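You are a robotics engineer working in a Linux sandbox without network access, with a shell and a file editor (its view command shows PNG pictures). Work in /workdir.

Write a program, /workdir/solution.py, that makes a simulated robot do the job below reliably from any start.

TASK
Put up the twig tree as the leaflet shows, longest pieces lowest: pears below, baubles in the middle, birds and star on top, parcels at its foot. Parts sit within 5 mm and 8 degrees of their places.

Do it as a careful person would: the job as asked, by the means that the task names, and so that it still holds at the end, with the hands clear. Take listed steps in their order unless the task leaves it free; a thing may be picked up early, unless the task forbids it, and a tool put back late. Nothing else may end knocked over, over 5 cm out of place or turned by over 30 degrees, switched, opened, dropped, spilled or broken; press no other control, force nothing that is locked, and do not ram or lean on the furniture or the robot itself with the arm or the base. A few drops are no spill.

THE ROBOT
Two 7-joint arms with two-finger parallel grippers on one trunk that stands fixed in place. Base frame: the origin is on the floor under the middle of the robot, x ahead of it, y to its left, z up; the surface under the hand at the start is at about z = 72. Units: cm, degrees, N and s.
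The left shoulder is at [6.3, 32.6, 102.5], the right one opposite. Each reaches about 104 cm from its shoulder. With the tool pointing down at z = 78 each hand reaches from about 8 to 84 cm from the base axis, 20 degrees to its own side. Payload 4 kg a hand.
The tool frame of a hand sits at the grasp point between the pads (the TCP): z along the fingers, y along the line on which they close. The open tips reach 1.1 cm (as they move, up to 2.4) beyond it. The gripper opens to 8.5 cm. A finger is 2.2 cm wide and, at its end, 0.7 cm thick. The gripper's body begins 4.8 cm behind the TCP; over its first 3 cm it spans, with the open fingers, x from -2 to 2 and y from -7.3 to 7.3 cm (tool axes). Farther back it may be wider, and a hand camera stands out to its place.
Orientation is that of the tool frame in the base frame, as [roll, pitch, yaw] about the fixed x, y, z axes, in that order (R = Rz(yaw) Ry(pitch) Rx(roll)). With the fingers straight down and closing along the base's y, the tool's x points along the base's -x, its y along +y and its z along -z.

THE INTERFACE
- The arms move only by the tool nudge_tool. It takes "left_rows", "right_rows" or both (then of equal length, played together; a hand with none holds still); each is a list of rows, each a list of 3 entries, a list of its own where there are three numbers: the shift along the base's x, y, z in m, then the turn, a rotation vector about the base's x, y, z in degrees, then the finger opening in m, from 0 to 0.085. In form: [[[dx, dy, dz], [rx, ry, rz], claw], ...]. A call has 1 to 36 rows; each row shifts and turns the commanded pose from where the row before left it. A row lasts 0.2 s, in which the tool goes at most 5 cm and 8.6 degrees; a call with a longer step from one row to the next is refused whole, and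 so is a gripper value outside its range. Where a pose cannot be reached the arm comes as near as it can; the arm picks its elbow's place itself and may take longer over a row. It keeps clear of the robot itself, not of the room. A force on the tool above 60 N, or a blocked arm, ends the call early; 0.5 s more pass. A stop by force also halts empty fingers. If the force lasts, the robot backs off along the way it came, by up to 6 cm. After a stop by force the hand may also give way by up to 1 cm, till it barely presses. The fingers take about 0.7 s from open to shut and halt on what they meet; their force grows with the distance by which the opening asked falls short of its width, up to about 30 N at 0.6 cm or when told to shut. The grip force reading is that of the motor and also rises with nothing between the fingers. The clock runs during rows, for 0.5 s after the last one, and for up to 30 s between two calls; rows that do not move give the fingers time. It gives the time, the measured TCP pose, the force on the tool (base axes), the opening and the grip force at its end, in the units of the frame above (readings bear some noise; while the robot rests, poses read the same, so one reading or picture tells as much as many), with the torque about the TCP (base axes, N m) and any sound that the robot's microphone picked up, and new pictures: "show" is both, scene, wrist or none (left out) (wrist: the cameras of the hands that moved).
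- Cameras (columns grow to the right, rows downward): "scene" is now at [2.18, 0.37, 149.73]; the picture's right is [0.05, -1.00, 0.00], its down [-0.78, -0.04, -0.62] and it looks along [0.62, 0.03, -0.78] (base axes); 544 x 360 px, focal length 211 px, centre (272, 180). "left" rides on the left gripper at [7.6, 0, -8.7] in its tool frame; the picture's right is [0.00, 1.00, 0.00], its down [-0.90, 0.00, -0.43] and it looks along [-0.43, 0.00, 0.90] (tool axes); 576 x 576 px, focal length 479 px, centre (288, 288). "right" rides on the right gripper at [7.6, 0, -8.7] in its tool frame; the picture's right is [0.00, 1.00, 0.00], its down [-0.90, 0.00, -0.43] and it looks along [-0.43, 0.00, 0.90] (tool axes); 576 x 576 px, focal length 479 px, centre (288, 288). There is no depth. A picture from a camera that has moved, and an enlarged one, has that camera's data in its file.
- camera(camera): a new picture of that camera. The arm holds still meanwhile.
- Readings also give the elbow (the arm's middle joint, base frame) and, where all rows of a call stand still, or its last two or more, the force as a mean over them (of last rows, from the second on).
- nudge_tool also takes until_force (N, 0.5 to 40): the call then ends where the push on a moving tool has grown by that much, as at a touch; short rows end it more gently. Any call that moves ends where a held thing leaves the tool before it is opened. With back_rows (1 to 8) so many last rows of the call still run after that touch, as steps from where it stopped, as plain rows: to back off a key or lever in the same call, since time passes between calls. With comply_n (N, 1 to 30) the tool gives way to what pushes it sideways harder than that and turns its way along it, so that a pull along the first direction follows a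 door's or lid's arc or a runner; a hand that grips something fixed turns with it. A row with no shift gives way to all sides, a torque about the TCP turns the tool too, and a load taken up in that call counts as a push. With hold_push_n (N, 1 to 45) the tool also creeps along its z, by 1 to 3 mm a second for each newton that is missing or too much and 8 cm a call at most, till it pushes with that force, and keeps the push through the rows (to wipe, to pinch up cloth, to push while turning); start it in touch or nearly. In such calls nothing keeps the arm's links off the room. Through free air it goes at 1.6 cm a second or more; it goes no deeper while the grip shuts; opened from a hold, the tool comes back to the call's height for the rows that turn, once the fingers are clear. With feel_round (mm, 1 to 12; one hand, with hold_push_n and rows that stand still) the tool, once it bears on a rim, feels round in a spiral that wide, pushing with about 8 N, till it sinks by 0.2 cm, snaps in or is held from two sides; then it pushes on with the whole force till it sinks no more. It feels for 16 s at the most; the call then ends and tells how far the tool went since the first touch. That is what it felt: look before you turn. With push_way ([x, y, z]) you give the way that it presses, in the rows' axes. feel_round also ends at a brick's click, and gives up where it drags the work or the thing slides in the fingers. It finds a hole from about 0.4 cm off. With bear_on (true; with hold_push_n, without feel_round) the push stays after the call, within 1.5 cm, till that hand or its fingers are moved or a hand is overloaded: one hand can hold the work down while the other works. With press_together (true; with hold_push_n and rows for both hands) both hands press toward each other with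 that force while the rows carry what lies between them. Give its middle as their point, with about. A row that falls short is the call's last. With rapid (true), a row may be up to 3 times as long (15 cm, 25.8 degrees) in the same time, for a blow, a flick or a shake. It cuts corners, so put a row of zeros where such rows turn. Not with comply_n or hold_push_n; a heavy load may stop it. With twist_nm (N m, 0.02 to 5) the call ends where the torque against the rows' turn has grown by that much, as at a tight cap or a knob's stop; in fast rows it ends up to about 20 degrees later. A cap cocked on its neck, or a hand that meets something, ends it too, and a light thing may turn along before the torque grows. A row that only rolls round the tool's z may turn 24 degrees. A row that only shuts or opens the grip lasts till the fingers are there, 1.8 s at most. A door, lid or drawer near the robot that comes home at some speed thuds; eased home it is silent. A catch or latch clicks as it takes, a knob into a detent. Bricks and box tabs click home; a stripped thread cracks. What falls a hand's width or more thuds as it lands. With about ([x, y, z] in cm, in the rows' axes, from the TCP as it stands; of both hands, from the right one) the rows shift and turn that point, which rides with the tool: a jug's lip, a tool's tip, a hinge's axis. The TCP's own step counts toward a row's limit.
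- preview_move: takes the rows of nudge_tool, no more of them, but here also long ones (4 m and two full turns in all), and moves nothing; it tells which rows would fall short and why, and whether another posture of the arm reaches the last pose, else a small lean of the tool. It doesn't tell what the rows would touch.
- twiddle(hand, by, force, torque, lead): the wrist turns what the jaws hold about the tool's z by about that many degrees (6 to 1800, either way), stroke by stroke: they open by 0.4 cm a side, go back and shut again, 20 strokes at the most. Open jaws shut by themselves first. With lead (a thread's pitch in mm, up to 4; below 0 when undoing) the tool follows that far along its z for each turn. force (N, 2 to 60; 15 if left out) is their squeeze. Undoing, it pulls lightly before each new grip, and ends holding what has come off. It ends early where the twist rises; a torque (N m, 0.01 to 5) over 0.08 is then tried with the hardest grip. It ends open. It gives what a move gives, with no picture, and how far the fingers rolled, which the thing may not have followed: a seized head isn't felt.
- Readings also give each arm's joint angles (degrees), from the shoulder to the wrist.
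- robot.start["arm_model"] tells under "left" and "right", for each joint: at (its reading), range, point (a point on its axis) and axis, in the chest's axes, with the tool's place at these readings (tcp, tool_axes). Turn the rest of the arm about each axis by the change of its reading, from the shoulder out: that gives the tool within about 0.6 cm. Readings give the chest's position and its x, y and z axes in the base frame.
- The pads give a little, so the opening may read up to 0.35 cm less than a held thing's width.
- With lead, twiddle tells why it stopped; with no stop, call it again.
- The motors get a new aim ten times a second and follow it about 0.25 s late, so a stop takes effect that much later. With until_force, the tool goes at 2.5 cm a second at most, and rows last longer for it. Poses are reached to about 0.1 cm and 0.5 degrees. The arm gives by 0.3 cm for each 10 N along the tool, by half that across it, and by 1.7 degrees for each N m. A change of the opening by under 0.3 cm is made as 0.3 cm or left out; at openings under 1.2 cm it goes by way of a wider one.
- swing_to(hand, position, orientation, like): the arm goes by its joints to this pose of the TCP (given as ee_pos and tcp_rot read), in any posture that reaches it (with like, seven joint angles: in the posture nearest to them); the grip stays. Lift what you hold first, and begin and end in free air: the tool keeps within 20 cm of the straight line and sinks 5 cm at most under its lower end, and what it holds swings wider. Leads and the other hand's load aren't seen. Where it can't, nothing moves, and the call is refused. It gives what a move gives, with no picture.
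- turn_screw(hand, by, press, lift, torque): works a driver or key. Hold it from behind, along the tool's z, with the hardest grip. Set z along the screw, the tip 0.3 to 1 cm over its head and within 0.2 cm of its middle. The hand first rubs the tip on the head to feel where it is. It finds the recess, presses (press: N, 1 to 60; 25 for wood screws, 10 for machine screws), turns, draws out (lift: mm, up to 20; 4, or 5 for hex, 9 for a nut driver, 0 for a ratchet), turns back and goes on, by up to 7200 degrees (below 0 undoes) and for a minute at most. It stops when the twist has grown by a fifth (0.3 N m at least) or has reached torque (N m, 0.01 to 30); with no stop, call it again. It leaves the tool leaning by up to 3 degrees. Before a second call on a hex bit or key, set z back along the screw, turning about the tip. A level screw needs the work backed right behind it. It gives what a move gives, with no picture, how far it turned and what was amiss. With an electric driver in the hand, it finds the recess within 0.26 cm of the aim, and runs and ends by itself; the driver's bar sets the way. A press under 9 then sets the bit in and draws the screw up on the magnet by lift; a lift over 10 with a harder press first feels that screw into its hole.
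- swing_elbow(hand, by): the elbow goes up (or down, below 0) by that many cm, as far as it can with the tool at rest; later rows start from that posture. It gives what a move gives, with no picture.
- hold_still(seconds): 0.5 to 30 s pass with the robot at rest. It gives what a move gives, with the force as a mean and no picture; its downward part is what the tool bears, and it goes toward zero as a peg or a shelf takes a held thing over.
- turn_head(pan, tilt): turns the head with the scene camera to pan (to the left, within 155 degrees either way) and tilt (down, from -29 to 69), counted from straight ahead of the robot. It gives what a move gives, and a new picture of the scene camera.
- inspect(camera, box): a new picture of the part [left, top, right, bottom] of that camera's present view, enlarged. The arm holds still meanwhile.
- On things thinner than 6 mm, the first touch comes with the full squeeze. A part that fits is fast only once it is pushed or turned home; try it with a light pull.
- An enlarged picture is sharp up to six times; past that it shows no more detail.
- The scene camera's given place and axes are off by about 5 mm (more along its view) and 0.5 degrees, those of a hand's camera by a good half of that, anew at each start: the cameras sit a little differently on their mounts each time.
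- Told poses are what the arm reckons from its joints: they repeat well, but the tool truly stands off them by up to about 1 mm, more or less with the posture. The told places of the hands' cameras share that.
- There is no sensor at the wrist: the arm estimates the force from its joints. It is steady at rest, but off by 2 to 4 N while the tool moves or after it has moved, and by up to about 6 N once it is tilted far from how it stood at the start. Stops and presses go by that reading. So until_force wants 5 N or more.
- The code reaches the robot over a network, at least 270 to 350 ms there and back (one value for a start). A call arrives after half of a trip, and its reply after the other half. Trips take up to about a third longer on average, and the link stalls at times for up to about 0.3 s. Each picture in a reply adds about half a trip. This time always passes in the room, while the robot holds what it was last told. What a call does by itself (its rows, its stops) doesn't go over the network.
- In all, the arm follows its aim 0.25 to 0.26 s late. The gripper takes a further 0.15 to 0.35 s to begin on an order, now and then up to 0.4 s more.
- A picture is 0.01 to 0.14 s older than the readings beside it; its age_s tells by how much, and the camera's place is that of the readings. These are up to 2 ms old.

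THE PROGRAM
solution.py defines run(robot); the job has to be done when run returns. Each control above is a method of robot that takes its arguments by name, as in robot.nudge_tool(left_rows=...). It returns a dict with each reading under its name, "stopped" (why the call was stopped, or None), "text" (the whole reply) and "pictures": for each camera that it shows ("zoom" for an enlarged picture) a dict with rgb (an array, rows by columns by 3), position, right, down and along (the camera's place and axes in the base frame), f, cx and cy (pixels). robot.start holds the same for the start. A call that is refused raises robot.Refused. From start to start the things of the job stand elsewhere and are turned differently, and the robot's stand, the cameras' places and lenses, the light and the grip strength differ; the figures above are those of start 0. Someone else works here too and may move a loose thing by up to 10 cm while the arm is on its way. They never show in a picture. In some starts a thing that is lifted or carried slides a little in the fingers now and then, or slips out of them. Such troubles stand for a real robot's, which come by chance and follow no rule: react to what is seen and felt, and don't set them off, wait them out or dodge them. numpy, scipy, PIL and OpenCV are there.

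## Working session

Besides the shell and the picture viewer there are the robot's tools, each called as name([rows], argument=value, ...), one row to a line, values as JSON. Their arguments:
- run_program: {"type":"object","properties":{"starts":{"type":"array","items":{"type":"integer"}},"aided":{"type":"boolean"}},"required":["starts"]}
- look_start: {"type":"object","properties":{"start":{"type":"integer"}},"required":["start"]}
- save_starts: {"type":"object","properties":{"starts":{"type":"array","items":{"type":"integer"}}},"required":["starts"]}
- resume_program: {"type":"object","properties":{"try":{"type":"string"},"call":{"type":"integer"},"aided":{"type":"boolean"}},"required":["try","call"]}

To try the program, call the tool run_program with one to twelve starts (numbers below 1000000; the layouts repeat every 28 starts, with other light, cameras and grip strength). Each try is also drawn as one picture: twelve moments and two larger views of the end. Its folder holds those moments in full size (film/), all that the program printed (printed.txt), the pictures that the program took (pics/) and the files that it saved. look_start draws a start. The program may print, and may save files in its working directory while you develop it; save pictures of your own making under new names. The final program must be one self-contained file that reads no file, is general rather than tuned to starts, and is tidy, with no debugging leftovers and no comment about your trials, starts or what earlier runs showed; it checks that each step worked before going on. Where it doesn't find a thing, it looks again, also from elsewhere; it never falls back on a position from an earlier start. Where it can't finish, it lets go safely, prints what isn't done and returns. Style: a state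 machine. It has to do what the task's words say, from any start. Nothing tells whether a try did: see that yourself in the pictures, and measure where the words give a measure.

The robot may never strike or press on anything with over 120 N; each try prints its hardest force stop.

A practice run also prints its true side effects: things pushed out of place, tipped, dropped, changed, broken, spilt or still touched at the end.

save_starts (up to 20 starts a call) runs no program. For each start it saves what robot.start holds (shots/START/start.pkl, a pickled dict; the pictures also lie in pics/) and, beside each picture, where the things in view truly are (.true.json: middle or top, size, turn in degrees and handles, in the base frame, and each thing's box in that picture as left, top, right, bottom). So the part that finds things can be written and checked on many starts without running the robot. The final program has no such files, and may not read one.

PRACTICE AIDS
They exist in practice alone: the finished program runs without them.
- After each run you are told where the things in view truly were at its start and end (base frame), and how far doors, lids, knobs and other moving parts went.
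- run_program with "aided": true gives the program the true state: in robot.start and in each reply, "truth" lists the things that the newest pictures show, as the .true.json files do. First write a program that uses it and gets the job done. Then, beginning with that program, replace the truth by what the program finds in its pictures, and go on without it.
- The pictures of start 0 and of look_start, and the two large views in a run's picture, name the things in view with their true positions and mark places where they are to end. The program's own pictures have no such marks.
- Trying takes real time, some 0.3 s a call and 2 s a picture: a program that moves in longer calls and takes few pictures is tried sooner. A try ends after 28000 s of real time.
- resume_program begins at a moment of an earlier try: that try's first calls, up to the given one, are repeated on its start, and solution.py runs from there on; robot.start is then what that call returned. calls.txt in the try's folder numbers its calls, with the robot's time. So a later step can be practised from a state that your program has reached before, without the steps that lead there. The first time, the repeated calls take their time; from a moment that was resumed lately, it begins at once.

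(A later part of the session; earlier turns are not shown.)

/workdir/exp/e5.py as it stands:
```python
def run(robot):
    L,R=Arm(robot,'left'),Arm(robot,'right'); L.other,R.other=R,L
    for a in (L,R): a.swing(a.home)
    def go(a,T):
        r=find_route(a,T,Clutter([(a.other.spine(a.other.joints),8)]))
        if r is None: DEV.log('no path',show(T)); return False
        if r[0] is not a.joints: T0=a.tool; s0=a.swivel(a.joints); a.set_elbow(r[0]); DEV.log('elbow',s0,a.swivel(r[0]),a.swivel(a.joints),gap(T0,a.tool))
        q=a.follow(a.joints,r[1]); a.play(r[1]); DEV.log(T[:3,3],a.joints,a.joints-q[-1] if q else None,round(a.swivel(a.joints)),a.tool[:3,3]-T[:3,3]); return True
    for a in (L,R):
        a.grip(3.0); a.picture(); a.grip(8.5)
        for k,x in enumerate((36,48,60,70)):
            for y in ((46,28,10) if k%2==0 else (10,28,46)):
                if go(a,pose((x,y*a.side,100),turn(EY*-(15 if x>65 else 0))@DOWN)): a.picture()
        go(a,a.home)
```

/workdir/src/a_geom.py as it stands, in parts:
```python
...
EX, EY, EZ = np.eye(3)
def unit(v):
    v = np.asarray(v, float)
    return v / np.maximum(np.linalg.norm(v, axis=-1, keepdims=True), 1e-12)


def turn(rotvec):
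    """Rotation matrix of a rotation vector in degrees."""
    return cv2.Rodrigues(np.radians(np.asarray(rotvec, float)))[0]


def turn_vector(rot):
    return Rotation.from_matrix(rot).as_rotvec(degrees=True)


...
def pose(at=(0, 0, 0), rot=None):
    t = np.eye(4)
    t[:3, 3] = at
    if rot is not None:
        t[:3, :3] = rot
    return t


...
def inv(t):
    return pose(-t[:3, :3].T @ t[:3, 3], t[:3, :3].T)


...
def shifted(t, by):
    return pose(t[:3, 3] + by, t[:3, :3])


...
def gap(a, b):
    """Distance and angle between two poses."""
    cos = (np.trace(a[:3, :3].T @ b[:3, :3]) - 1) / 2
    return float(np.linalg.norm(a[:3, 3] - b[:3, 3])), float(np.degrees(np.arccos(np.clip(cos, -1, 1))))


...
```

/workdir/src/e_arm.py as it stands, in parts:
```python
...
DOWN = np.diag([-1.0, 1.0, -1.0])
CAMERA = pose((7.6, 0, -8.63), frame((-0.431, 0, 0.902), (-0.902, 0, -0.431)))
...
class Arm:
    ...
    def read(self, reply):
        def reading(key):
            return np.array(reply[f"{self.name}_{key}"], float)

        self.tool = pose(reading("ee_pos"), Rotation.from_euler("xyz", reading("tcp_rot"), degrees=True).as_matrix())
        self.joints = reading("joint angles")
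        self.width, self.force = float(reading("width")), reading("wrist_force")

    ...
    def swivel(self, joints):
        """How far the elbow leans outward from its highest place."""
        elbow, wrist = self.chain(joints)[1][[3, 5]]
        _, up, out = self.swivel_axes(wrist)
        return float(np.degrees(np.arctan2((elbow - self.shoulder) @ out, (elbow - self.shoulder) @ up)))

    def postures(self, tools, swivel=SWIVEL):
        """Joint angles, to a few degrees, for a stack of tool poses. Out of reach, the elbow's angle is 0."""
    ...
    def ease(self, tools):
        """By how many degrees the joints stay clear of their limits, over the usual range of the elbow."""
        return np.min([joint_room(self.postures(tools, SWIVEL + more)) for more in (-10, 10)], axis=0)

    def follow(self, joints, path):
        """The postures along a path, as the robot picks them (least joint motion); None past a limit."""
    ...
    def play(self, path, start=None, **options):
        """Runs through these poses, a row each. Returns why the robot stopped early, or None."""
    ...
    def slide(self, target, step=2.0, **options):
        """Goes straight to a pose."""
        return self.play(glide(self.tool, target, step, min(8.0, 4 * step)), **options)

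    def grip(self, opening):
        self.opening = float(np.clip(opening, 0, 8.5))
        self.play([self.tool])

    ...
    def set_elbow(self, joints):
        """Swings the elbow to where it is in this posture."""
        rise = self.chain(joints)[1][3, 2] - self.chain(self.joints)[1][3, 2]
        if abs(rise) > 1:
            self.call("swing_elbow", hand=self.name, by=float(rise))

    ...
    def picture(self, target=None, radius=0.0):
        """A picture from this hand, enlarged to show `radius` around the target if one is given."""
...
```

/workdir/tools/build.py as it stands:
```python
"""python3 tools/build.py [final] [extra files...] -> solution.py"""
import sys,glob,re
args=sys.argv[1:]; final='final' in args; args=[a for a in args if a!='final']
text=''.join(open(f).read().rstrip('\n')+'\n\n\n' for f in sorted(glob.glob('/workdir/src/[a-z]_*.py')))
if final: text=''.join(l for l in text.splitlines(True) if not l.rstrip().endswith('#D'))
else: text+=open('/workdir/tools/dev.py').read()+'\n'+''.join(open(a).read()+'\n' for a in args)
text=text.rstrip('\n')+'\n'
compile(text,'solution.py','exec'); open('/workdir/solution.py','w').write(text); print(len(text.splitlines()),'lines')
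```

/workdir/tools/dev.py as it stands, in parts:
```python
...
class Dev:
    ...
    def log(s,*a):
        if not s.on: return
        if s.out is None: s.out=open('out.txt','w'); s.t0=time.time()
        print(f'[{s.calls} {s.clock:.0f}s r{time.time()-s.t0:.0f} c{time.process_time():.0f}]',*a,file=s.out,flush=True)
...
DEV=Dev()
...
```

View /workdir/view/a.png

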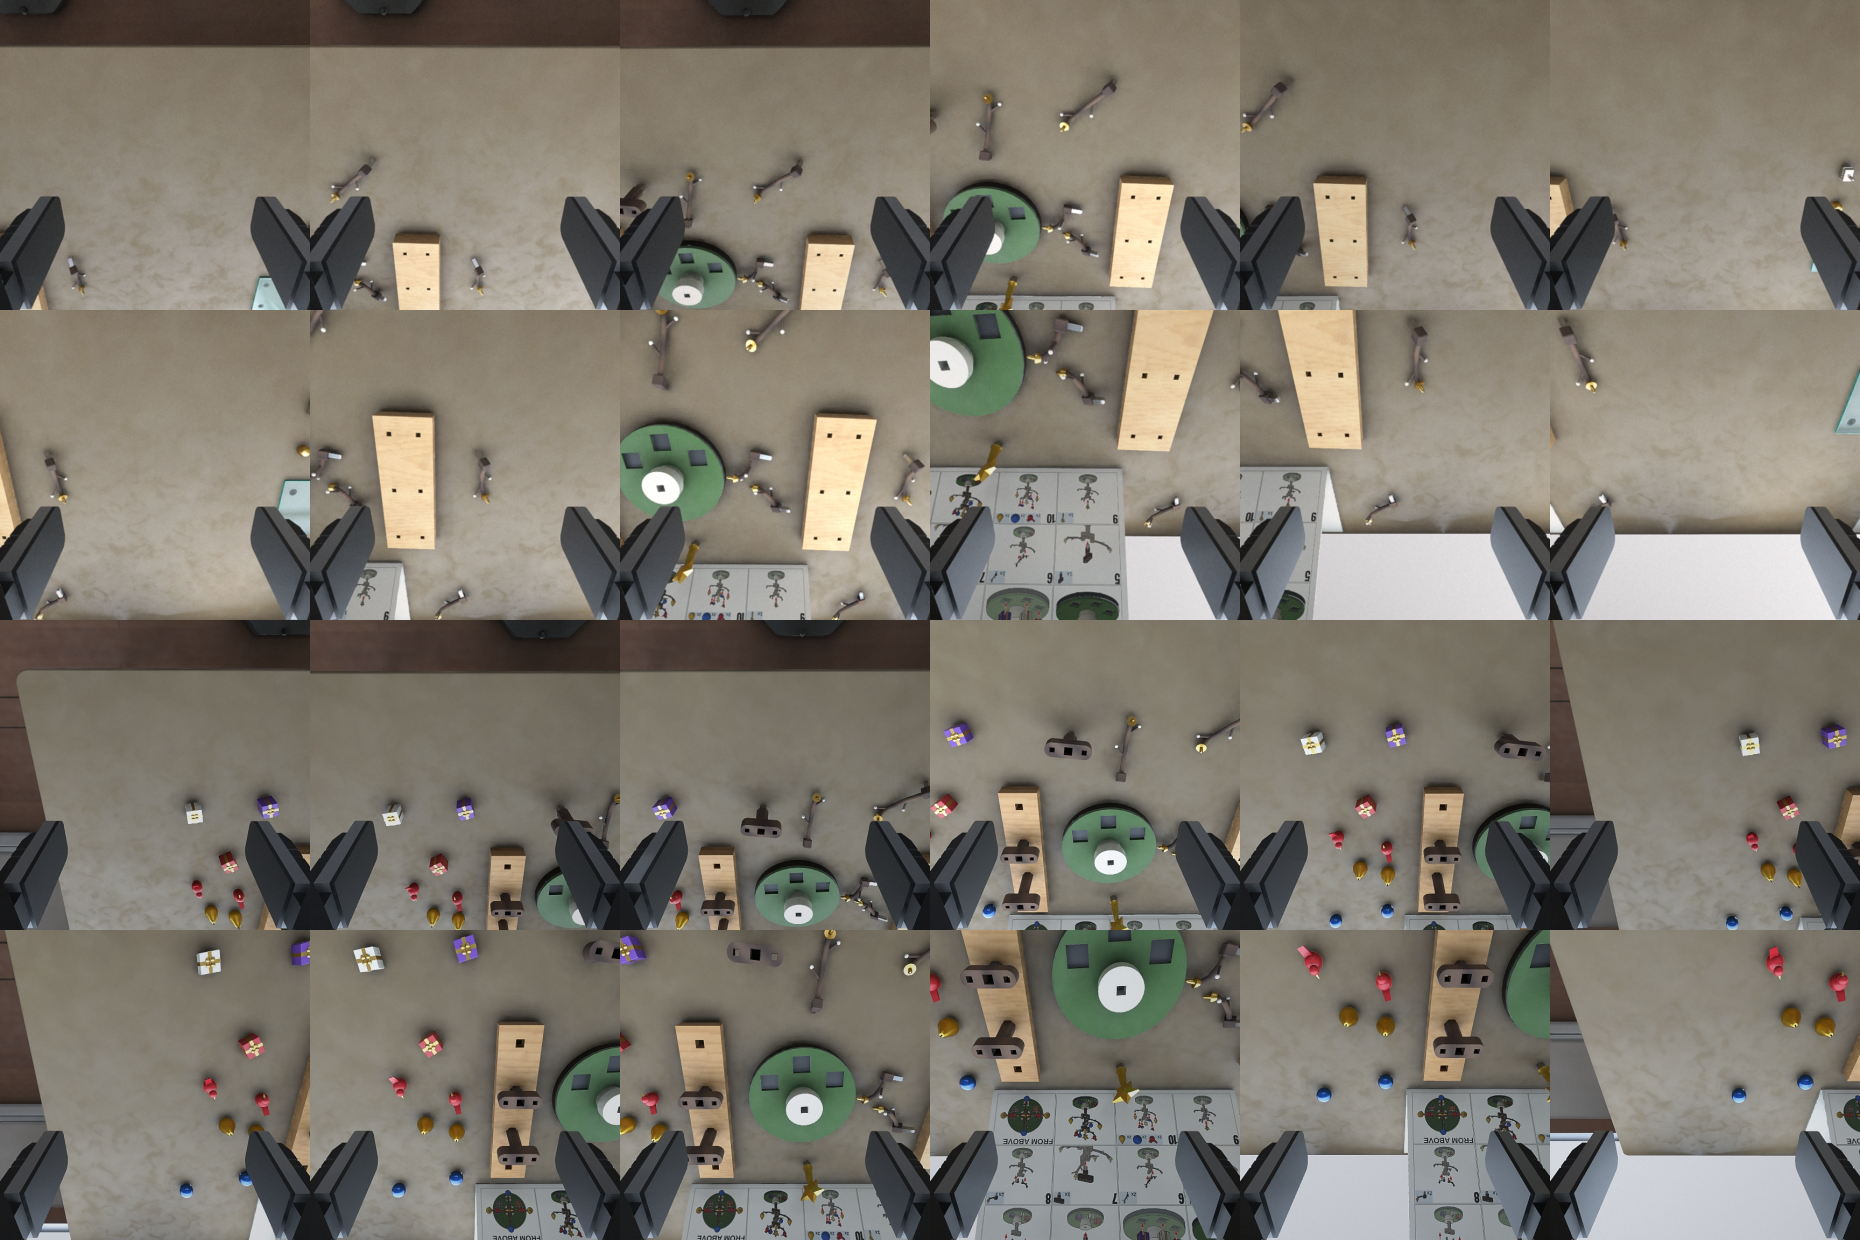

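```bash
cd /workdir; cp exp/e5.py exp/e6.py; cat >> exp/e6.py <<'E'
    import os
    n=int(os.getcwd().split('start')[-1])
    B=np.array([t for t in robot.start['truth'] if t['name']=='tree base'][0]['centre']); a=L if B[1]>0 else R
    if n%6==4:
        T=a.tool
        for k in range(16):
            d=np.array([.1,0,0]) if k<5 else np.array([-.1,0,0]) if k<8 else np.array([0,.05,0]) if k<12 else np.array([0,0,-.4])
            a.play([shifted(T,d)],T); v=a.picture(); DEV.log('step',d,(a.tool[:3,3]-T[:3,3]),(v.told@inv(CAMERA))[:3,3]-T[:3,3],turn_vector(a.tool[:3,:3]@T[:3,:3].T),turn_vector(v.told[:3,:3]@CAMERA[:3,:3].T@T[:3,:3].T))
        for sw in (80,35,55):
            g=a.follow(a.postures(a.tool,sw),[a.tool]*2)[-1]; T=a.tool; a.set_elbow(g); DEV.log('elbow',sw,a.swivel(g),a.swivel(a.joints),gap(T,a.tool))
    out=unit((B-a.shoulder)*[1,1,0]); yaw=np.degrees(np.arctan2(out[1],out[0]))
    for tilt in (0,10,20,30,40):
        Rm=turn(EZ*yaw)@turn(EY*-tilt)@DOWN; G=pose(np.array([B[0],B[1],76.5])-Rm[:,2]*0.8,Rm)
        if a.ease(shifted(G,10*EZ))>10: break
    a.grip(7); go(a,shifted(G,15*EZ)); a.slide(G); a.grip(0); DEV.log('base',B,tilt,a.width,a.force)
    for dz in (0.5,0.5,0.5,1,2,4):
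        T=shifted(G,(a.tool[2,3]-G[2,3]+dz)*EZ); a.slide(T,(0.25,0.5,1.0)[n%3]); DEV.log('lift',dz,a.tool[:3,3]-G[:3,3],turn_vector(a.tool[:3,:3]@G[:3,:3].T),a.force,a.width)
    a.slide(shifted(G,EZ),1); a.slide(G,0.25); DEV.log('down',a.tool[:3,3]-G[:3,3],a.force); a.grip(7); a.slide(shifted(G,15*EZ))
E
python3 tools/build.py exp/e6.py
```

```text
909 lines
```

run_program(starts=[10,11,12,13,14,15,16,17,18], aided=true)

```text
start 10: the program ran to its end; ended at 134 s after 107 calls; force stops 0; side effects: none; picture: runs/011_start10/film.png
truly, at the start (base frame, cm): tree base middle [61.3, 10.8, 74.6], turned -87.0 degrees; tiny parcel middle [55.0, -20.0, 73.2], turned -64.0 degrees; tiny parcel middle [50.2, -19.4, 73.2], turned 157.0 degrees; tiny parcel middle [44.3, -11.8, 73.2], turned -83.0 degrees; long trunk piece middle [60.9, -2.9, 76.6], turned -87.0 degrees; long branch middle [45.5, 17.3, 73.1], turned 45.0 degrees; tree pear middle [62.5, -14.5, 73.9], turned 157.0 degrees; long branch middle [34.1, 24.2, 73.1], turned 19.0 degrees; tree pear middle [66.6, -21.4, 73.9], turned -20.0 degrees; medium trunk piece middle [46.2, -3.6, 75.9], turned -87.0 degrees; medium branch middle [79.7, 37.7, 72.9], turned 120.0 degrees; tree bauble middle [69.4, -14.8, 73.2], turned -122.0 degrees; medium branch middle [56.5, 44.3, 72.9], turned -112.0 degrees; tree bauble middle [82.3, -21.0, 73.2], turned -80.0 degrees; short trunk piece middle [53.5, -3.2, 75.2], turned -87.0 degrees; short branch middle [71.0, 22.3, 73.1], turned -37.0 degrees
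truly, at the end (base frame, cm): tree base middle [61.3, 10.8, 74.6], turned -87.0 degrees; tiny parcel middle [55.0, -20.0, 73.2], turned -64.0 degrees; tiny parcel middle [50.2, -19.4, 73.2], turned 157.0 degrees; tiny parcel middle [44.3, -11.8, 73.2], turned -83.0 degrees; long trunk piece middle [60.9, -2.9, 76.6], turned -87.0 degrees; long branch middle [45.5, 17.3, 73.1], turned 45.0 degrees; tree pear middle [62.5, -14.5, 73.9], turned 157.0 degrees; long branch middle [34.1, 24.2, 73.1], turned 19.0 degrees; tree pear middle [66.6, -21.4, 73.9], turned -20.0 degrees; medium trunk piece middle [46.2, -3.6, 75.9], turned -87.0 degrees; medium branch middle [79.7, 37.7, 72.9], turned 120.0 degrees; tree bauble middle [69.4, -14.8, 73.2], turned -122.0 degrees; medium branch middle [56.5, 44.3, 72.9], turned -112.0 degrees; tree bauble middle [82.3, -21.0, 73.2], turned -80.0 degrees; short trunk piece middle [53.5, -3.2, 75.2], turned -87.0 degrees; short branch middle [71.0, 22.3, 73.1], turned -37.0 degrees

start 11: the program ran to its end; ended at 106 s after 72 calls; force stops 0; side effects: none; picture: runs/011_start11/film.png
truly, at the start (base frame, cm): tree base middle [69.1, 9.3, 74.6], turned -6.0 degrees; tiny parcel middle [40.1, -9.7, 73.2], turned 102.0 degrees; tiny parcel middle [40.6, -18.3, 73.2], turned 70.0 degrees; tiny parcel middle [52.3, -20.7, 73.2], turned -53.0 degrees; long trunk piece middle [72.3, -8.5, 76.6], turned -101.0 degrees; long branch middle [64.9, 42.6, 73.1], turned 83.0 degrees; tree pear middle [69.4, -22.0, 73.9], turned -44.0 degrees; long branch middle [54.6, 39.8, 73.1], turned 173.0 degrees; tree pear middle [75.3, -32.9, 73.9], turned -67.0 degrees; medium trunk piece middle [49.1, -6.8,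 75.3], turned -78.0 degrees; medium branch middle [72.4, 37.1, 73.2], turned 148.0 degrees; tree bauble middle [81.2, -20.7, 73.2], turned 80.0 degrees; medium branch middle [50.6, 16.6, 72.9], turned -133.0 degrees; tree bauble middle [88.1, -24.5, 73.2], turned -109.0 degrees; short trunk piece middle [65.1, -7.1, 75.2], turned -101.0 degrees; short branch middle [46.7, 11.4, 73.1], turned -170.0 degrees
truly, at the end (base frame, cm): tree base middle [69.2, 9.1, 74.6], turned -4.0 degrees; tiny parcel middle [40.1, -9.7, 73.2], turned 102.0 degrees; tiny parcel middle [40.6, -18.3, 73.2], turned 70.0 degrees; tiny parcel middle [52.3, -20.7, 73.2], turned -53.0 degrees; long trunk piece middle [72.3, -8.5, 76.6], turned -101.0 degrees; long branch middle [64.9, 42.6, 73.1], turned 83.0 degrees; tree pear middle [69.4, -22.0, 73.9], turned -44.0 degrees; long branch middle [54.6, 39.8, 73.1], turned 173.0 degrees; tree pear middle [75.3, -32.9, 73.9], turned -67.0 degrees; medium trunk piece middle [49.1, -6.8, 75.3], turned -78.0 degrees; medium branch middle [72.4, 37.1, 73.2], turned 148.0 degrees; tree bauble middle [81.2, -20.7, 73.2], turned 80.0 degrees; medium branch middle [50.6, 16.6, 72.9], turned -133.0 degrees; short trunk piece middle [65.1, -7.1, 75.2], turned -101.0 degrees; short branch middle [46.7, 11.4, 73.1], turned -170.0 degrees; tree bird middle [63.2, -21.2, 73.4], turned 59.0 degrees

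start 12: the program ran to its end; ended at 116 s after 72 calls; force stops 0; side effects: none; picture: runs/011_start12/film.png
truly, at the start (base frame, cm): tree base middle [58.4, 5.7, 74.6], turned -92.0 degrees; tiny parcel middle [31.8, -17.1, 73.2], turned 29.0 degrees; tiny parcel middle [42.2, -33.9, 73.2], turned -89.0 degrees; tiny parcel middle [37.4, -8.3, 73.2], turned 124.0 degrees; long trunk piece middle [66.0, -14.7, 76.0], turned 176.0 degrees; long branch middle [58.6, 36.6, 74.4], turned -129.0 degrees; tree pear middle [58.5, -23.5, 73.9], turned -95.0 degrees; long branch middle [49.4, 34.7, 74.4], turned -105.0 degrees; tree pear middle [67.5, -31.0, 73.9], turned 20.0 degrees; medium trunk piece middle [43.4, -1.4, 75.3], turned 12.0 degrees; medium branch middle [36.7, 4.5, 73.3], turned -132.0 degrees; tree bauble middle [76.8, -20.6, 73.2], turned -91.0 degrees; medium branch middle [74.1, 28.6, 72.9], turned -22.0 degrees; tree bauble middle [69.7, -23.1, 73.2], turned -100.0 degrees; short trunk piece middle [59.5, -10.5, 75.2], turned -90.0 degrees; short branch middle [68.6, 17.6, 73.1], turned -38.0 degrees
truly, at the end (base frame, cm): tree base middle [53.2, 6.5, 74.6], turned -91.0 degrees; tiny parcel middle [31.8, -17.1, 73.2], turned 29.0 degrees; tiny parcel middle [42.2, -33.9, 73.2], turned -89.0 degrees; tiny parcel middle [37.4, -8.3, 73.2], turned 124.0 degrees; long trunk piece middle [66.0, -14.7, 76.0], turned 176.0 degrees; long branch middle [58.6, 36.6, 74.4], turned -129.0 degrees; tree pear middle [58.5, -23.5, 73.9], turned -95.0 degrees; long branch middle [49.4, 34.7, 74.4], turned -105.0 degrees; tree pear middle [67.5, -31.0, 73.9], turned 20.0 degrees; medium trunk piece middle [43.4, -1.4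, 75.3], turned 12.0 degrees; medium branch middle [36.7, 4.5, 73.3], turned -132.0 degrees; tree bauble middle [76.8, -20.6, 73.2], turned -91.0 degrees; medium branch middle [74.1, 28.6, 72.9], turned -22.0 degrees; tree bauble middle [69.7, -23.1, 73.2], turned -100.0 degrees; short trunk piece middle [59.5, -10.5, 75.2], turned -90.0 degrees; short branch middle [68.6, 17.6, 73.1], turned -38.0 degrees

start 13: the program ran to its end; ended at 124 s after 72 calls; force stops 0; side effects: none; picture: runs/011_start13/film.png
truly, at the start (base frame, cm): tree base middle [58.1, -6.1, 74.6], turned -6.0 degrees; tiny parcel middle [46.4, -38.8, 73.2], turned 122.0 degrees; tiny parcel middle [31.9, -33.9, 73.2], turned -155.0 degrees; tiny parcel middle [46.9, -28.0, 73.2], turned -32.0 degrees; long trunk piece middle [66.5, -20.1, 76.6], turned -90.0 degrees; long branch middle [38.3, 13.1, 73.1], turned -124.0 degrees; tree pear middle [64.8, -26.7, 73.9], turned 163.0 degrees; long branch middle [68.8, 13.8, 72.9], turned 16.0 degrees; tree pear middle [48.6, -45.1, 73.9], turned 94.0 degrees; medium trunk piece middle [47.1, -18.9, 75.3], turned 166.0 degrees; medium branch middle [38.3, -1.4, 72.9], turned -157.0 degrees; tree bauble middle [68.8, -33.1, 73.2], turned -98.0 degrees; medium branch middle [83.5, 34.5, 73.2], turned 19.0 degrees; tree bauble middle [77.6, -36.6, 73.2], turned -115.0 degrees; short trunk piece middle [59.1, -20.1, 75.2], turned -90.0 degrees; short branch middle [46.1, 10.4, 73.1], turned -179.0 degrees
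truly, at the end (base frame, cm): tree base middle [58.2, -6.0, 74.6], turned -6.0 degrees; tiny parcel middle [46.4, -38.8, 73.2], turned 122.0 degrees; tiny parcel middle [31.9, -33.9, 73.2], turned -155.0 degrees; tiny parcel middle [46.9, -28.0, 73.2], turned -32.0 degrees; long trunk piece middle [66.5, -20.1, 76.6], turned -90.0 degrees; long branch middle [38.3, 13.1, 73.1], turned -124.0 degrees; tree pear middle [64.8, -26.7, 73.9], turned 163.0 degrees; long branch middle [68.8, 13.8, 72.9], turned 16.0 degrees; tree pear middle [48.6, -45.1, 73.9], turned 94.0 degrees; medium trunk piece middle [47.1, -18.9, 75.3], turned 166.0 degrees; medium branch middle [38.3, -1.4, 72.9], turned -157.0 degrees; medium branch middle [83.5, 34.5, 73.2], turned 19.0 degrees; short trunk piece middle [59.1, -20.1, 75.2], turned -90.0 degrees; short branch middle [46.1, 10.4, 73.1], turned -179.0 degrees; short branch middle [47.6, 31.8, 73.1], turned -179.0 degrees; tree bird middle [58.1, -40.2, 73.4], turned -173.0 degrees

start 14: the program ran to its end; ended at 109 s after 72 calls; force stops 0; side effects: none; picture: runs/011_start14/film.png
truly, at the start (base frame, cm): tree base middle [72.3, 6.0, 74.6], turned -6.0 degrees; tiny parcel middle [59.2, -34.2, 73.2], turned 101.0 degrees; tiny parcel middle [45.1, -19.8, 73.2], turned 48.0 degrees; tiny parcel middle [64.3, -25.4, 73.2], turned -99.0 degrees; long trunk piece middle [71.6, -10.9, 76.6], turned -92.0 degrees; long branch middle [46.9, 21.9, 73.1], turned -18.0 degrees; tree pear middle [83.1, -20.1, 73.9], turned -61.0 degrees; long branch middle [57.5, 21.3, 73.1], turned 106.0 degrees; tree pear middle [71.6, -33.5, 73.9], turned 86.0 degrees; medium trunk piece middle [45.3, -10.5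, 75.3], turned 180.0 degrees; medium branch middle [88.8, 41.5, 73.3], turned -10.0 degrees; tree bauble middle [72.8, -25.4, 73.2], turned -72.0 degrees; medium branch middle [75.8, 26.6, 74.7], turned 92.0 degrees; tree bauble middle [86.9, -32.0, 73.2], turned 133.0 degrees; short trunk piece middle [64.2, -10.6, 75.2], turned -92.0 degrees; short branch middle [64.2, 46.0, 73.1], turned 124.0 degrees
truly, at the end (base frame, cm): tree base middle [72.5, 6.0, 74.6], turned -5.0 degrees; tiny parcel middle [59.2, -34.2, 73.2], turned 101.0 degrees; tiny parcel middle [45.1, -19.8, 73.2], turned 48.0 degrees; tiny parcel middle [64.3, -25.4, 73.2], turned -99.0 degrees; long trunk piece middle [71.6, -10.9, 76.6], turned -92.0 degrees; long branch middle [46.9, 21.9, 73.1], turned -18.0 degrees; tree pear middle [83.1, -20.1, 73.9], turned -61.0 degrees; long branch middle [57.5, 21.3, 73.1], turned 106.0 degrees; tree pear middle [71.6, -33.5, 73.9], turned 86.0 degrees; medium trunk piece middle [45.3, -10.5, 75.3], turned 180.0 degrees; medium branch middle [88.8, 41.5, 73.3], turned -10.0 degrees; tree bauble middle [72.8, -25.4, 73.2], turned -72.0 degrees; medium branch middle [75.8, 26.6, 74.7], turned 92.0 degrees; tree bauble middle [86.9, -32.0, 73.2], turned 133.0 degrees; short trunk piece middle [64.2, -10.6, 75.2], turned -92.0 degrees; short branch middle [64.2, 46.0, 73.1], turned 124.0 degrees

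start 15: the program ran to its end; ended at 110 s after 72 calls; force stops 0; side effects: none; picture: runs/011_start15/film.png
truly, at the start (base frame, cm): tree base middle [60.9, 8.6, 74.6], turned 68.0 degrees; tiny parcel middle [45.7, -17.4, 73.2], turned -43.0 degrees; tiny parcel middle [37.6, -28.5, 73.2], turned 39.0 degrees; tiny parcel middle [42.3, -5.9, 73.2], turned -69.0 degrees; long trunk piece middle [68.6, -15.0, 76.0], turned 174.0 degrees; long branch middle [58.3, 43.8, 73.1], turned 146.0 degrees; tree pear middle [66.2, -24.1, 73.9], turned 129.0 degrees; long branch middle [44.9, 16.3, 73.1], turned 83.0 degrees; tree pear middle [71.8, -32.4, 73.9], turned 19.0 degrees; medium trunk piece middle [36.2, -7.9, 75.3], turned -133.0 degrees; medium branch middle [71.4, 37.5, 73.3], turned 170.0 degrees; tree bauble middle [75.4, -20.2, 73.2], turned -96.0 degrees; medium branch middle [55.9, 28.4, 75.0], turned -8.0 degrees; tree bauble middle [75.4, -26.6, 73.2], turned -100.0 degrees; short trunk piece middle [58.3, -10.2, 75.2], turned -89.0 degrees; short branch middle [74.6, -2.5, 73.1], turned -59.0 degrees
truly, at the end (base frame, cm): tree base middle [61.0, 8.6, 74.6], turned 69.0 degrees; tiny parcel middle [45.7, -17.4, 73.2], turned -43.0 degrees; tiny parcel middle [37.6, -28.5, 73.2], turned 39.0 degrees; tiny parcel middle [42.3, -5.9, 73.2], turned -69.0 degrees; long trunk piece middle [68.6, -15.0, 76.0], turned 174.0 degrees; long branch middle [58.3, 43.8, 73.1], turned 146.0 degrees; tree pear middle [66.2, -24.1, 73.9], turned 129.0 degrees; long branch middle [44.9, 16.3, 73.1], turned 83.0 degrees; tree pear middle [71.8, -32.4, 73.9], turned 19.0 degrees; medium trunk piece middle [36.2, -7.9, 75.3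], turned -133.0 degrees; medium branch middle [71.4, 37.5, 73.3], turned 170.0 degrees; medium branch middle [55.9, 28.4, 75.0], turned -8.0 degrees; tree bauble middle [75.4, -26.6, 73.2], turned -100.0 degrees; short trunk piece middle [58.3, -10.2, 75.2], turned -89.0 degrees; tree bird middle [58.0, -22.7, 73.4], turned -162.0 degrees; short branch middle [46.0, 7.1, 73.1], turned 57.0 degrees

start 16: the program ran to its end; ended at 135 s after 107 calls; force stops 0; side effects: none; picture: runs/011_start16/film.png
truly, at the start (base frame, cm): tree base middle [74.5, 10.1, 74.6], turned 90.0 degrees; tiny parcel middle [55.4, -26.0, 73.2], turned 102.0 degrees; tiny parcel middle [44.4, -24.3, 73.2], turned -23.0 degrees; tiny parcel middle [47.7, -5.6, 73.2], turned -127.0 degrees; long trunk piece middle [71.9, -5.5, 76.6], turned -90.0 degrees; long branch middle [56.1, 9.4, 73.1], turned 64.0 degrees; tree pear middle [73.2, -14.8, 73.9], turned -96.0 degrees; long branch middle [62.3, 31.8, 74.5], turned 45.0 degrees; tree pear middle [65.0, -23.0, 73.9], turned -91.0 degrees; medium trunk piece middle [44.4, 5.4, 75.3], turned 138.0 degrees; medium branch middle [71.4, 24.8, 72.9], turned 102.0 degrees; tree bauble middle [81.7, -15.2, 73.2], turned -100.0 degrees; medium branch middle [51.3, 20.4, 72.9], turned -174.0 degrees; tree bauble middle [90.7, -19.8, 73.2], turned -115.0 degrees; short trunk piece middle [64.5, -5.5, 75.2], turned -90.0 degrees; short branch middle [46.1, 15.2, 73.1], turned 125.0 degrees
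truly, at the end (base frame, cm): tree base middle [74.7, 10.2, 74.6], turned 88.0 degrees; tiny parcel middle [55.4, -26.0, 73.2], turned 102.0 degrees; tiny parcel middle [44.4, -24.3, 73.2], turned -23.0 degrees; tiny parcel middle [47.7, -5.6, 73.2], turned -127.0 degrees; long trunk piece middle [71.9, -5.5, 76.6], turned -90.0 degrees; long branch middle [56.1, 9.4, 73.1], turned 64.0 degrees; tree pear middle [73.2, -14.8, 73.9], turned -96.0 degrees; long branch middle [62.3, 31.8, 74.5], turned 45.0 degrees; tree pear middle [65.0, -23.0, 73.9], turned -91.0 degrees; medium trunk piece middle [44.4, 5.4, 75.3], turned 138.0 degrees; medium branch middle [71.4, 24.8, 72.9], turned 102.0 degrees; tree bauble middle [81.7, -15.2, 73.2], turned -100.0 degrees; medium branch middle [51.3, 20.4, 72.9], turned -174.0 degrees; tree bauble middle [90.7, -19.8, 73.2], turned -115.0 degrees; short trunk piece middle [64.5, -5.5, 75.2], turned -90.0 degrees; short branch middle [46.1, 15.2, 73.1], turned 125.0 degrees

start 17: the program ran to its end; ended at 113 s after 72 calls; force stops 0; side effects: none; picture: runs/011_start17/film.png
truly, at the start (base frame, cm): tree base middle [56.7, 7.5, 74.6], turned 62.0 degrees; tiny parcel middle [38.8, -18.5, 73.2], turned 166.0 degrees; tiny parcel middle [50.6, -28.4, 73.2], turned 73.0 degrees; tiny parcel middle [33.1, -6.3, 73.2], turned -85.0 degrees; long trunk piece middle [66.9, -10.5, 76.6], turned -90.0 degrees; long branch middle [40.5, 34.3, 73.1], turned -134.0 degrees; tree pear middle [68.4, -17.6, 73.9], turned 39.0 degrees; long branch middle [58.1, 26.5, 75.0], turned 87.0 degrees; tree pear middle [80.8, -24.0, 73.9], turned 68.0 degrees; medium trunk piece middle [52.2, -10.5, 75.9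], turned -90.0 degrees; medium branch middle [77.4, 33.3, 73.3], turned 136.0 degrees; tree bauble middle [66.3, -23.6, 73.2], turned -87.0 degrees; medium branch middle [70.7, 44.1, 72.9], turned 29.0 degrees; tree bauble middle [74.2, -22.9, 73.2], turned -125.0 degrees; short trunk piece middle [59.5, -10.5, 75.2], turned -90.0 degrees; short branch middle [53.2, 24.8, 75.7], turned -90.0 degrees
truly, at the end (base frame, cm): tree base middle [56.6, 7.6, 74.6], turned 62.0 degrees; tiny parcel middle [38.8, -18.5, 73.2], turned 166.0 degrees; tiny parcel middle [50.6, -28.4, 73.2], turned 73.0 degrees; tiny parcel middle [33.1, -6.3, 73.2], turned -85.0 degrees; long trunk piece middle [66.9, -10.5, 76.6], turned -90.0 degrees; long branch middle [40.5, 34.3, 73.1], turned -134.0 degrees; tree pear middle [68.4, -17.6, 73.9], turned 39.0 degrees; long branch middle [58.1, 26.5, 75.0], turned 87.0 degrees; tree pear middle [80.8, -24.0, 73.9], turned 68.0 degrees; medium trunk piece middle [52.2, -10.5, 75.9], turned -90.0 degrees; medium branch middle [77.4, 33.3, 73.3], turned 136.0 degrees; tree bauble middle [66.3, -23.6, 73.2], turned -87.0 degrees; medium branch middle [70.7, 44.1, 72.9], turned 29.0 degrees; tree bauble middle [74.2, -22.9, 73.2], turned -125.0 degrees; short trunk piece middle [59.5, -10.5, 75.2], turned -90.0 degrees; short branch middle [53.2, 24.8, 75.7], turned -90.0 degrees

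start 18: the program ran to its end; ended at 121 s after 72 calls; force stops 0; side effects: none; picture: runs/011_start18/film.png
truly, at the start (base frame, cm): tree base middle [72.9, -8.6, 74.6], turned -180.0 degrees; tiny parcel middle [43.2, -29.6, 73.2], turned 162.0 degrees; tiny parcel middle [45.3, -50.2, 73.2], turned 129.0 degrees; tiny parcel middle [46.7, -23.0, 73.2], turned 120.0 degrees; long trunk piece middle [71.2, -22.7, 76.6], turned -84.0 degrees; long branch middle [72.8, 5.6, 73.1], turned 179.0 degrees; tree pear middle [73.5, -37.8, 73.9], turned -89.0 degrees; long branch middle [63.8, 28.0, 73.1], turned 20.0 degrees; tree pear middle [70.3, -52.2, 73.9], turned 26.0 degrees; medium trunk piece middle [56.6, -24.1, 75.9], turned -84.0 degrees; medium branch middle [87.1, 19.2, 73.3], turned -27.0 degrees; tree bauble middle [79.6, -31.0, 73.2], turned 119.0 degrees; medium branch middle [52.8, 0.5, 72.9], turned -21.0 degrees; tree bauble middle [68.5, -30.8, 73.2], turned -104.0 degrees; short trunk piece middle [63.9, -23.4, 75.2], turned -84.0 degrees; short branch middle [55.2, -15.4, 73.1], turned -116.0 degrees
truly, at the end (base frame, cm): tree base middle [73.2, -8.7, 74.6], turned -179.0 degrees; tiny parcel middle [43.2, -29.6, 73.2], turned 162.0 degrees; tiny parcel middle [45.3, -50.2, 73.2], turned 129.0 degrees; tiny parcel middle [46.7, -23.0, 73.2], turned 120.0 degrees; long trunk piece middle [71.2, -22.7, 76.6], turned -84.0 degrees; long branch middle [72.8, 5.6, 73.1], turned 179.0 degrees; tree pear middle [73.5, -37.8, 73.9], turned -89.0 degrees; long branch middle [63.8, 28.0, 73.1], turned 20.0 degrees; tree pear middle [70.3, -52.2, 73.9], turned 26.0 degrees; medium trunk piece middle [56.6, -24.1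, 75.9], turned -84.0 degrees; medium branch middle [87.1, 19.2, 73.3], turned -27.0 degrees; tree bauble middle [79.6, -31.0, 73.2], turned 119.0 degrees; medium branch middle [52.8, 0.5, 72.9], turned -21.0 degrees; tree bauble middle [68.5, -30.8, 73.2], turned -104.0 degrees; short trunk piece middle [63.9, -23.4, 75.2], turned -84.0 degrees; short branch middle [55.2, -15.4, 73.1], turned -116.0 degrees
```

```bash
cd /workdir; grep -h "step\|elbow" runs/011_start10/out.txt | cut -c1-170; for s in 10 11 12 16; do grep -h -A12 "base" runs/011_start$s/out.txt | cut -c1-190; done; grep -c stopped runs/011*/out.txt
```

```text
[60 76s r59 c2] step [0.1 0.  0. ] [0.09 0.03 0.01] [ 0.04  0.1  -0.04] [0. 0. 0.] [0.04 0.13 0.  ]
[62 77s r61 c2] step [0.1 0.  0. ] [0.18 0.02 0.02] [ 0.16  0.13 -0.03] [0. 0. 0.] [ 0.04  0.13 -0.02]
[64 79s r62 c3] step [0.1 0.  0. ] [0.31 0.06 0.02] [ 0.25  0.13 -0.02] [0. 0. 0.] [0.05 0.14 0.01]
[66 80s r64 c3] step [0.1 0.  0. ] [ 0.41 -0.03  0.01] [ 0.35  0.04 -0.03] [0. 0. 0.] [0.04 0.13 0.02]
[68 82s r65 c3] step [0.1 0.  0. ] [ 0.5  -0.01  0.01] [ 0.49  0.06 -0.03] [0. 0. 0.] [ 0.03  0.11 -0.01]
[70 83s r67 c3] step [-0.1  0.   0. ] [ 0.38 -0.03 -0.01] [ 0.34  0.04 -0.  ] [0. 0. 0.] [ 0.08  0.14 -0.  ]
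[72 85s r68 c3] step [-0.1  0.   0. ] [ 0.28  0.05 -0.01] [ 0.23  0.13 -0.04] [0. 0. 0.] [ 0.05  0.15 -0.01]
[74 86s r69 c3] step [-0.1  0.   0. ] [0.16 0.05 0.  ] [ 0.13  0.14 -0.02] [0. 0. 0.] [ 0.06  0.14 -0.01]
[76 88s r71 c3] step [0.   0.05 0.  ] [0.17 0.05 0.  ] [ 0.13  0.14 -0.03] [0. 0. 0.] [ 0.05  0.15 -0.01]
[78 89s r74 c3] step [0.   0.05 0.  ] [ 0.17  0.16 -0.01] [ 0.14  0.22 -0.01] [0. 0. 0.] [ 0.03  0.13 -0.  ]
[80 91s r79 c3] step [0.   0.05 0.  ] [ 0.17  0.16 -0.01] [ 0.14  0.22 -0.01] [0. 0. 0.] [ 0.04  0.13 -0.  ]
[82 92s r82 c3] step [0.   0.05 0.  ] [0.16 0.25 0.03] [ 0.11  0.35 -0.02] [0. 0. 0.] [0.05 0.13 0.01]
[84 94s r84 c3] step [ 0.   0.  -0.4] [ 0.14  0.25 -0.42] [ 0.11  0.31 -0.46] [-0.   0.1 -0. ] [ 0.05  0.15 -0.01]
[86 95s r86 c3] step [ 0.   0.  -0.4] [ 0.18  0.25 -0.82] [ 0.13  0.31 -0.83] [0. 0. 0.] [ 0.05  0.13 -0.02]
[88 97s r88 c3] step [ 0.   0.  -0.4] [ 0.19  0.22 -1.23] [ 0.14  0.31 -1.27] [-0.   0.1 -0. ] [ 0.03  0.13 -0.01]
[90 98s r91 c3] step [ 0.   0.  -0.4] [ 0.18  0.24 -1.56] [ 0.17  0.32 -1.62] [-0.   0.1 -0. ] [ 0.06  0.15 -0.01]
[91 101s r93 c3] elbow 80 80.38783298429473 80.60309647932465 (0.061644140029692485, 0.14142134725090902)
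[92 103s r94 c3] elbow 35 35.98273385228602 37.23647411921663 (0.03316624790355811, 0.10000000000019954)
[93 104s r95 c3] elbow 55 55.507151458740545 53.99543541553002 (0.03316624790355811, 2.091309789151873e-06)
[97 115s r101 c3] base [61.3 10.8 74.6] 0 5.21 [1.8 2.1 2.2]
[98 116s r102 c3] lift 0.5 [0.02 0.01 0.02] [ 0.28 -0.11 -0.07] [ 4.3  0.  -6. ] 5.21
[99 117s r103 c3] lift 0.5 [-0.21 -0.03  0.05] [ 0.    0.54 -0.17] [  1.4   0.6 -16.9] 5.21
[100 118s r105 c3] lift 0.5 [-0.03  0.01  1.09] [-0.37  0.15  0.33] [ -0.3   0.7 -18.4] 5.21
[101 121s r107 c3] lift 1 [ 0.11 -0.11  2.39] [-0.13 -0.05 -0.07] [ -0.6   0.2 -19.4] 5.21
[102 122s r108 c3] lift 2 [0.08 0.   4.41] [-0.09  0.04  0.03] [ -0.7  -0.1 -18.4] 5.21
[103 125s r111 c3] lift 4 [-0.03 -0.01  8.37] [-0.09  0.04 -0.07] [ -0.3   0.7 -18.6] 5.21
[105 129s r116 c3] down [0.01 0.08 0.05] [  0.4   1.5 -17.4]
[62 90s r69 c3] base [69.1  9.3 74.6] 10 5.15 [ 0.5 -1.2 -0.3]
[63 91s r70 c3] lift 0.5 [0.06 0.03 0.05] [-0.15  0.16 -0.21] [ 6.2 -3.9 -7.6] 5.15
[64 92s r71 c3] lift 0.5 [-0.23  0.22  0.06] [0.21 0.56 0.23] [  3.1  -1.4 -13.7] 5.15
[65 93s r72 c3] lift 0.5 [-0.19 -0.14  0.06] [0.2  0.24 0.04] [  0.3   2.3 -16.9] 5.15
[66 94s r73 c3] lift 1 [-0.25 -0.14  0.13] [-0.28  0.64  0.04] [ -0.5  -0.3 -17.3] 5.15
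[67 96s r81 c3]   stopped: left stopped in row 3 (left hand): the arm was blocked; the commanded pose is now the measured one [ 1.3 -1.2 -1.5]
[67 96s r81 c3] lift 2 [-0.68 -0.01  0.07] [0.59 1.81 0.11] [ 1.3 -1.2 -1.5] 5.15
[68 99s r85 c3]   stopped: left stopped in row 5 (left hand): the arm was blocked; the commanded pose is now the measured one [-0.7 -2.2 -7.5]
[68 99s r85 c3] lift 4 [-1.26 -0.11  0.08] [ 0.79  2.59 -0.2 ] [-0.7 -2.2 -7.5] 5.15
[70 101s r88 c3] down [-0.04 -0.19  0.08] [ -0.8   0.1 -18. ]
[62 94s r74 c2] base [58.4  5.7 74.6] 0 0.0 [-0.8 -0.5  1.3]
[63 95s r75 c2] lift 0.5 [-0.02  0.02  0.48] [ 0.18 -0.09  0.05] [ 0.  -0.4 -0.7] 0.0
[64 97s r76 c2] lift 0.5 [0.08 0.   0.96] [-0.32 -0.17  0.05] [-0.6 -0.8 -1.5] 0.0
[65 98s r77 c2] lift 0.5 [-0.05  0.    1.48] [ 0.22 -0.01 -0.45] [-0.5 -0.5 -1.7] 0.0
[66 100s r79 c2] lift 1 [ 0.02 -0.05  2.58] [ 0.22 -0.01  0.05] [-0.9 -1.2 -1.8] 0.0
[67 103s r82 c2] lift 2 [0.06 0.05 4.52] [-0.35  0.41  0.05] [-1.2 -0.3 -1.7] 0.0
[68 107s r86 c3] lift 4 [-0.01  0.11  8.55] [ 0.22 -0.01  0.05] [-1.1 -0.4 -0.8] 0.0
[70 111s r89 c3] down [0.02 0.04 0.07] [ 0.   1.5 -1.3]
[97 116s r105 c3] base [74.5 10.1 74.6] 20 5.15 [2.2 3.1 2.1]
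[98 118s r106 c3] lift 0.5 [0.05 0.04 0.18] [0.15 0.16 0.4 ] [ 4.3  2.4 -3.7] 5.15
[99 119s r107 c3] lift 0.5 [-0.17 -0.03  0.2 ] [ 0.23  0.66 -0.33] [  3.6   3.6 -10. ] 5.15
[100 120s r109 c3] lift 0.5 [-0.24 -0.1   0.18] [ 0.01  0.31 -0.27] [ -0.7   4.8 -12.8] 5.15
[101 122s r111 c3] lift 1 [-0.28 -0.18  0.2 ] [-0.19  0.59 -0.07] [ -0.5  -0.9 -15.2] 5.15
[102 124s r113 c3]   stopped: left stopped in row 5 (left hand): the arm was blocked; the commanded pose is now the measured one [-1.2  1.3  0.5]
[102 124s r113 c3] lift 2 [-0.49  0.02  0.24] [-0.08  1.82  0.14] [-1.2  1.3  0.5] 5.15
[103 127s r117 c3]   stopped: left stopped in row 9 (left hand): the arm was blocked; the commanded pose is now the measured one [-1.1  0.7 -0.4]
[103 127s r117 c3] lift 4 [-1.18 -0.19  0.25] [0.3  2.96 0.14] [-1.1  0.7 -0.4] 5.15
[105 130s r120 c3] down [0.21 0.11 0.3 ] [-5.  -2.  -4.5]
runs/011_start10/out.txt:0
runs/011_start11/out.txt:2
runs/011_start12/out.txt:0
runs/011_start13/out.txt:0
runs/011_start14/out.txt:2
runs/011_start15/out.txt:0
runs/011_start16/out.txt:2
runs/011_start17/out.txt:0
runs/011_start18/out.txt:2
```

```bash
cd /workdir; python3 - <<'E'
s=open('exp/e6.py').read()
s=s.replace("if n%6==4:","if 0:").replace("for tilt in (0,10,20,30,40):","for tilt in ((35,50)[n%2],):").replace("a=L if B[1]>0 else R","a=L if B[1]>0 else R\n    if np.linalg.norm((B-a.shoulder)[:2])<65: a=a.other")
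s=s.replace("for dz in (0.5,0.5,0.5,1,2,4):","for dz in (3,5):").replace("(0.25,0.5,1.0)[n%3]","0.5").replace("DEV.log('base',B,tilt,","DEV.log('base',B,np.linalg.norm((B-a.shoulder)[:2]).round(),round(a.swivel(a.joints)),tilt,")
s=s.replace("np.array([B[0],B[1],76.5])-Rm[:,2]*0.8","np.array([B[0],B[1],76.7])-Rm[:,2]*1.0")
open('exp/e6.py','w').write(s)
E
python3 tools/build.py exp/e6.py
```

```text
910 lines
```

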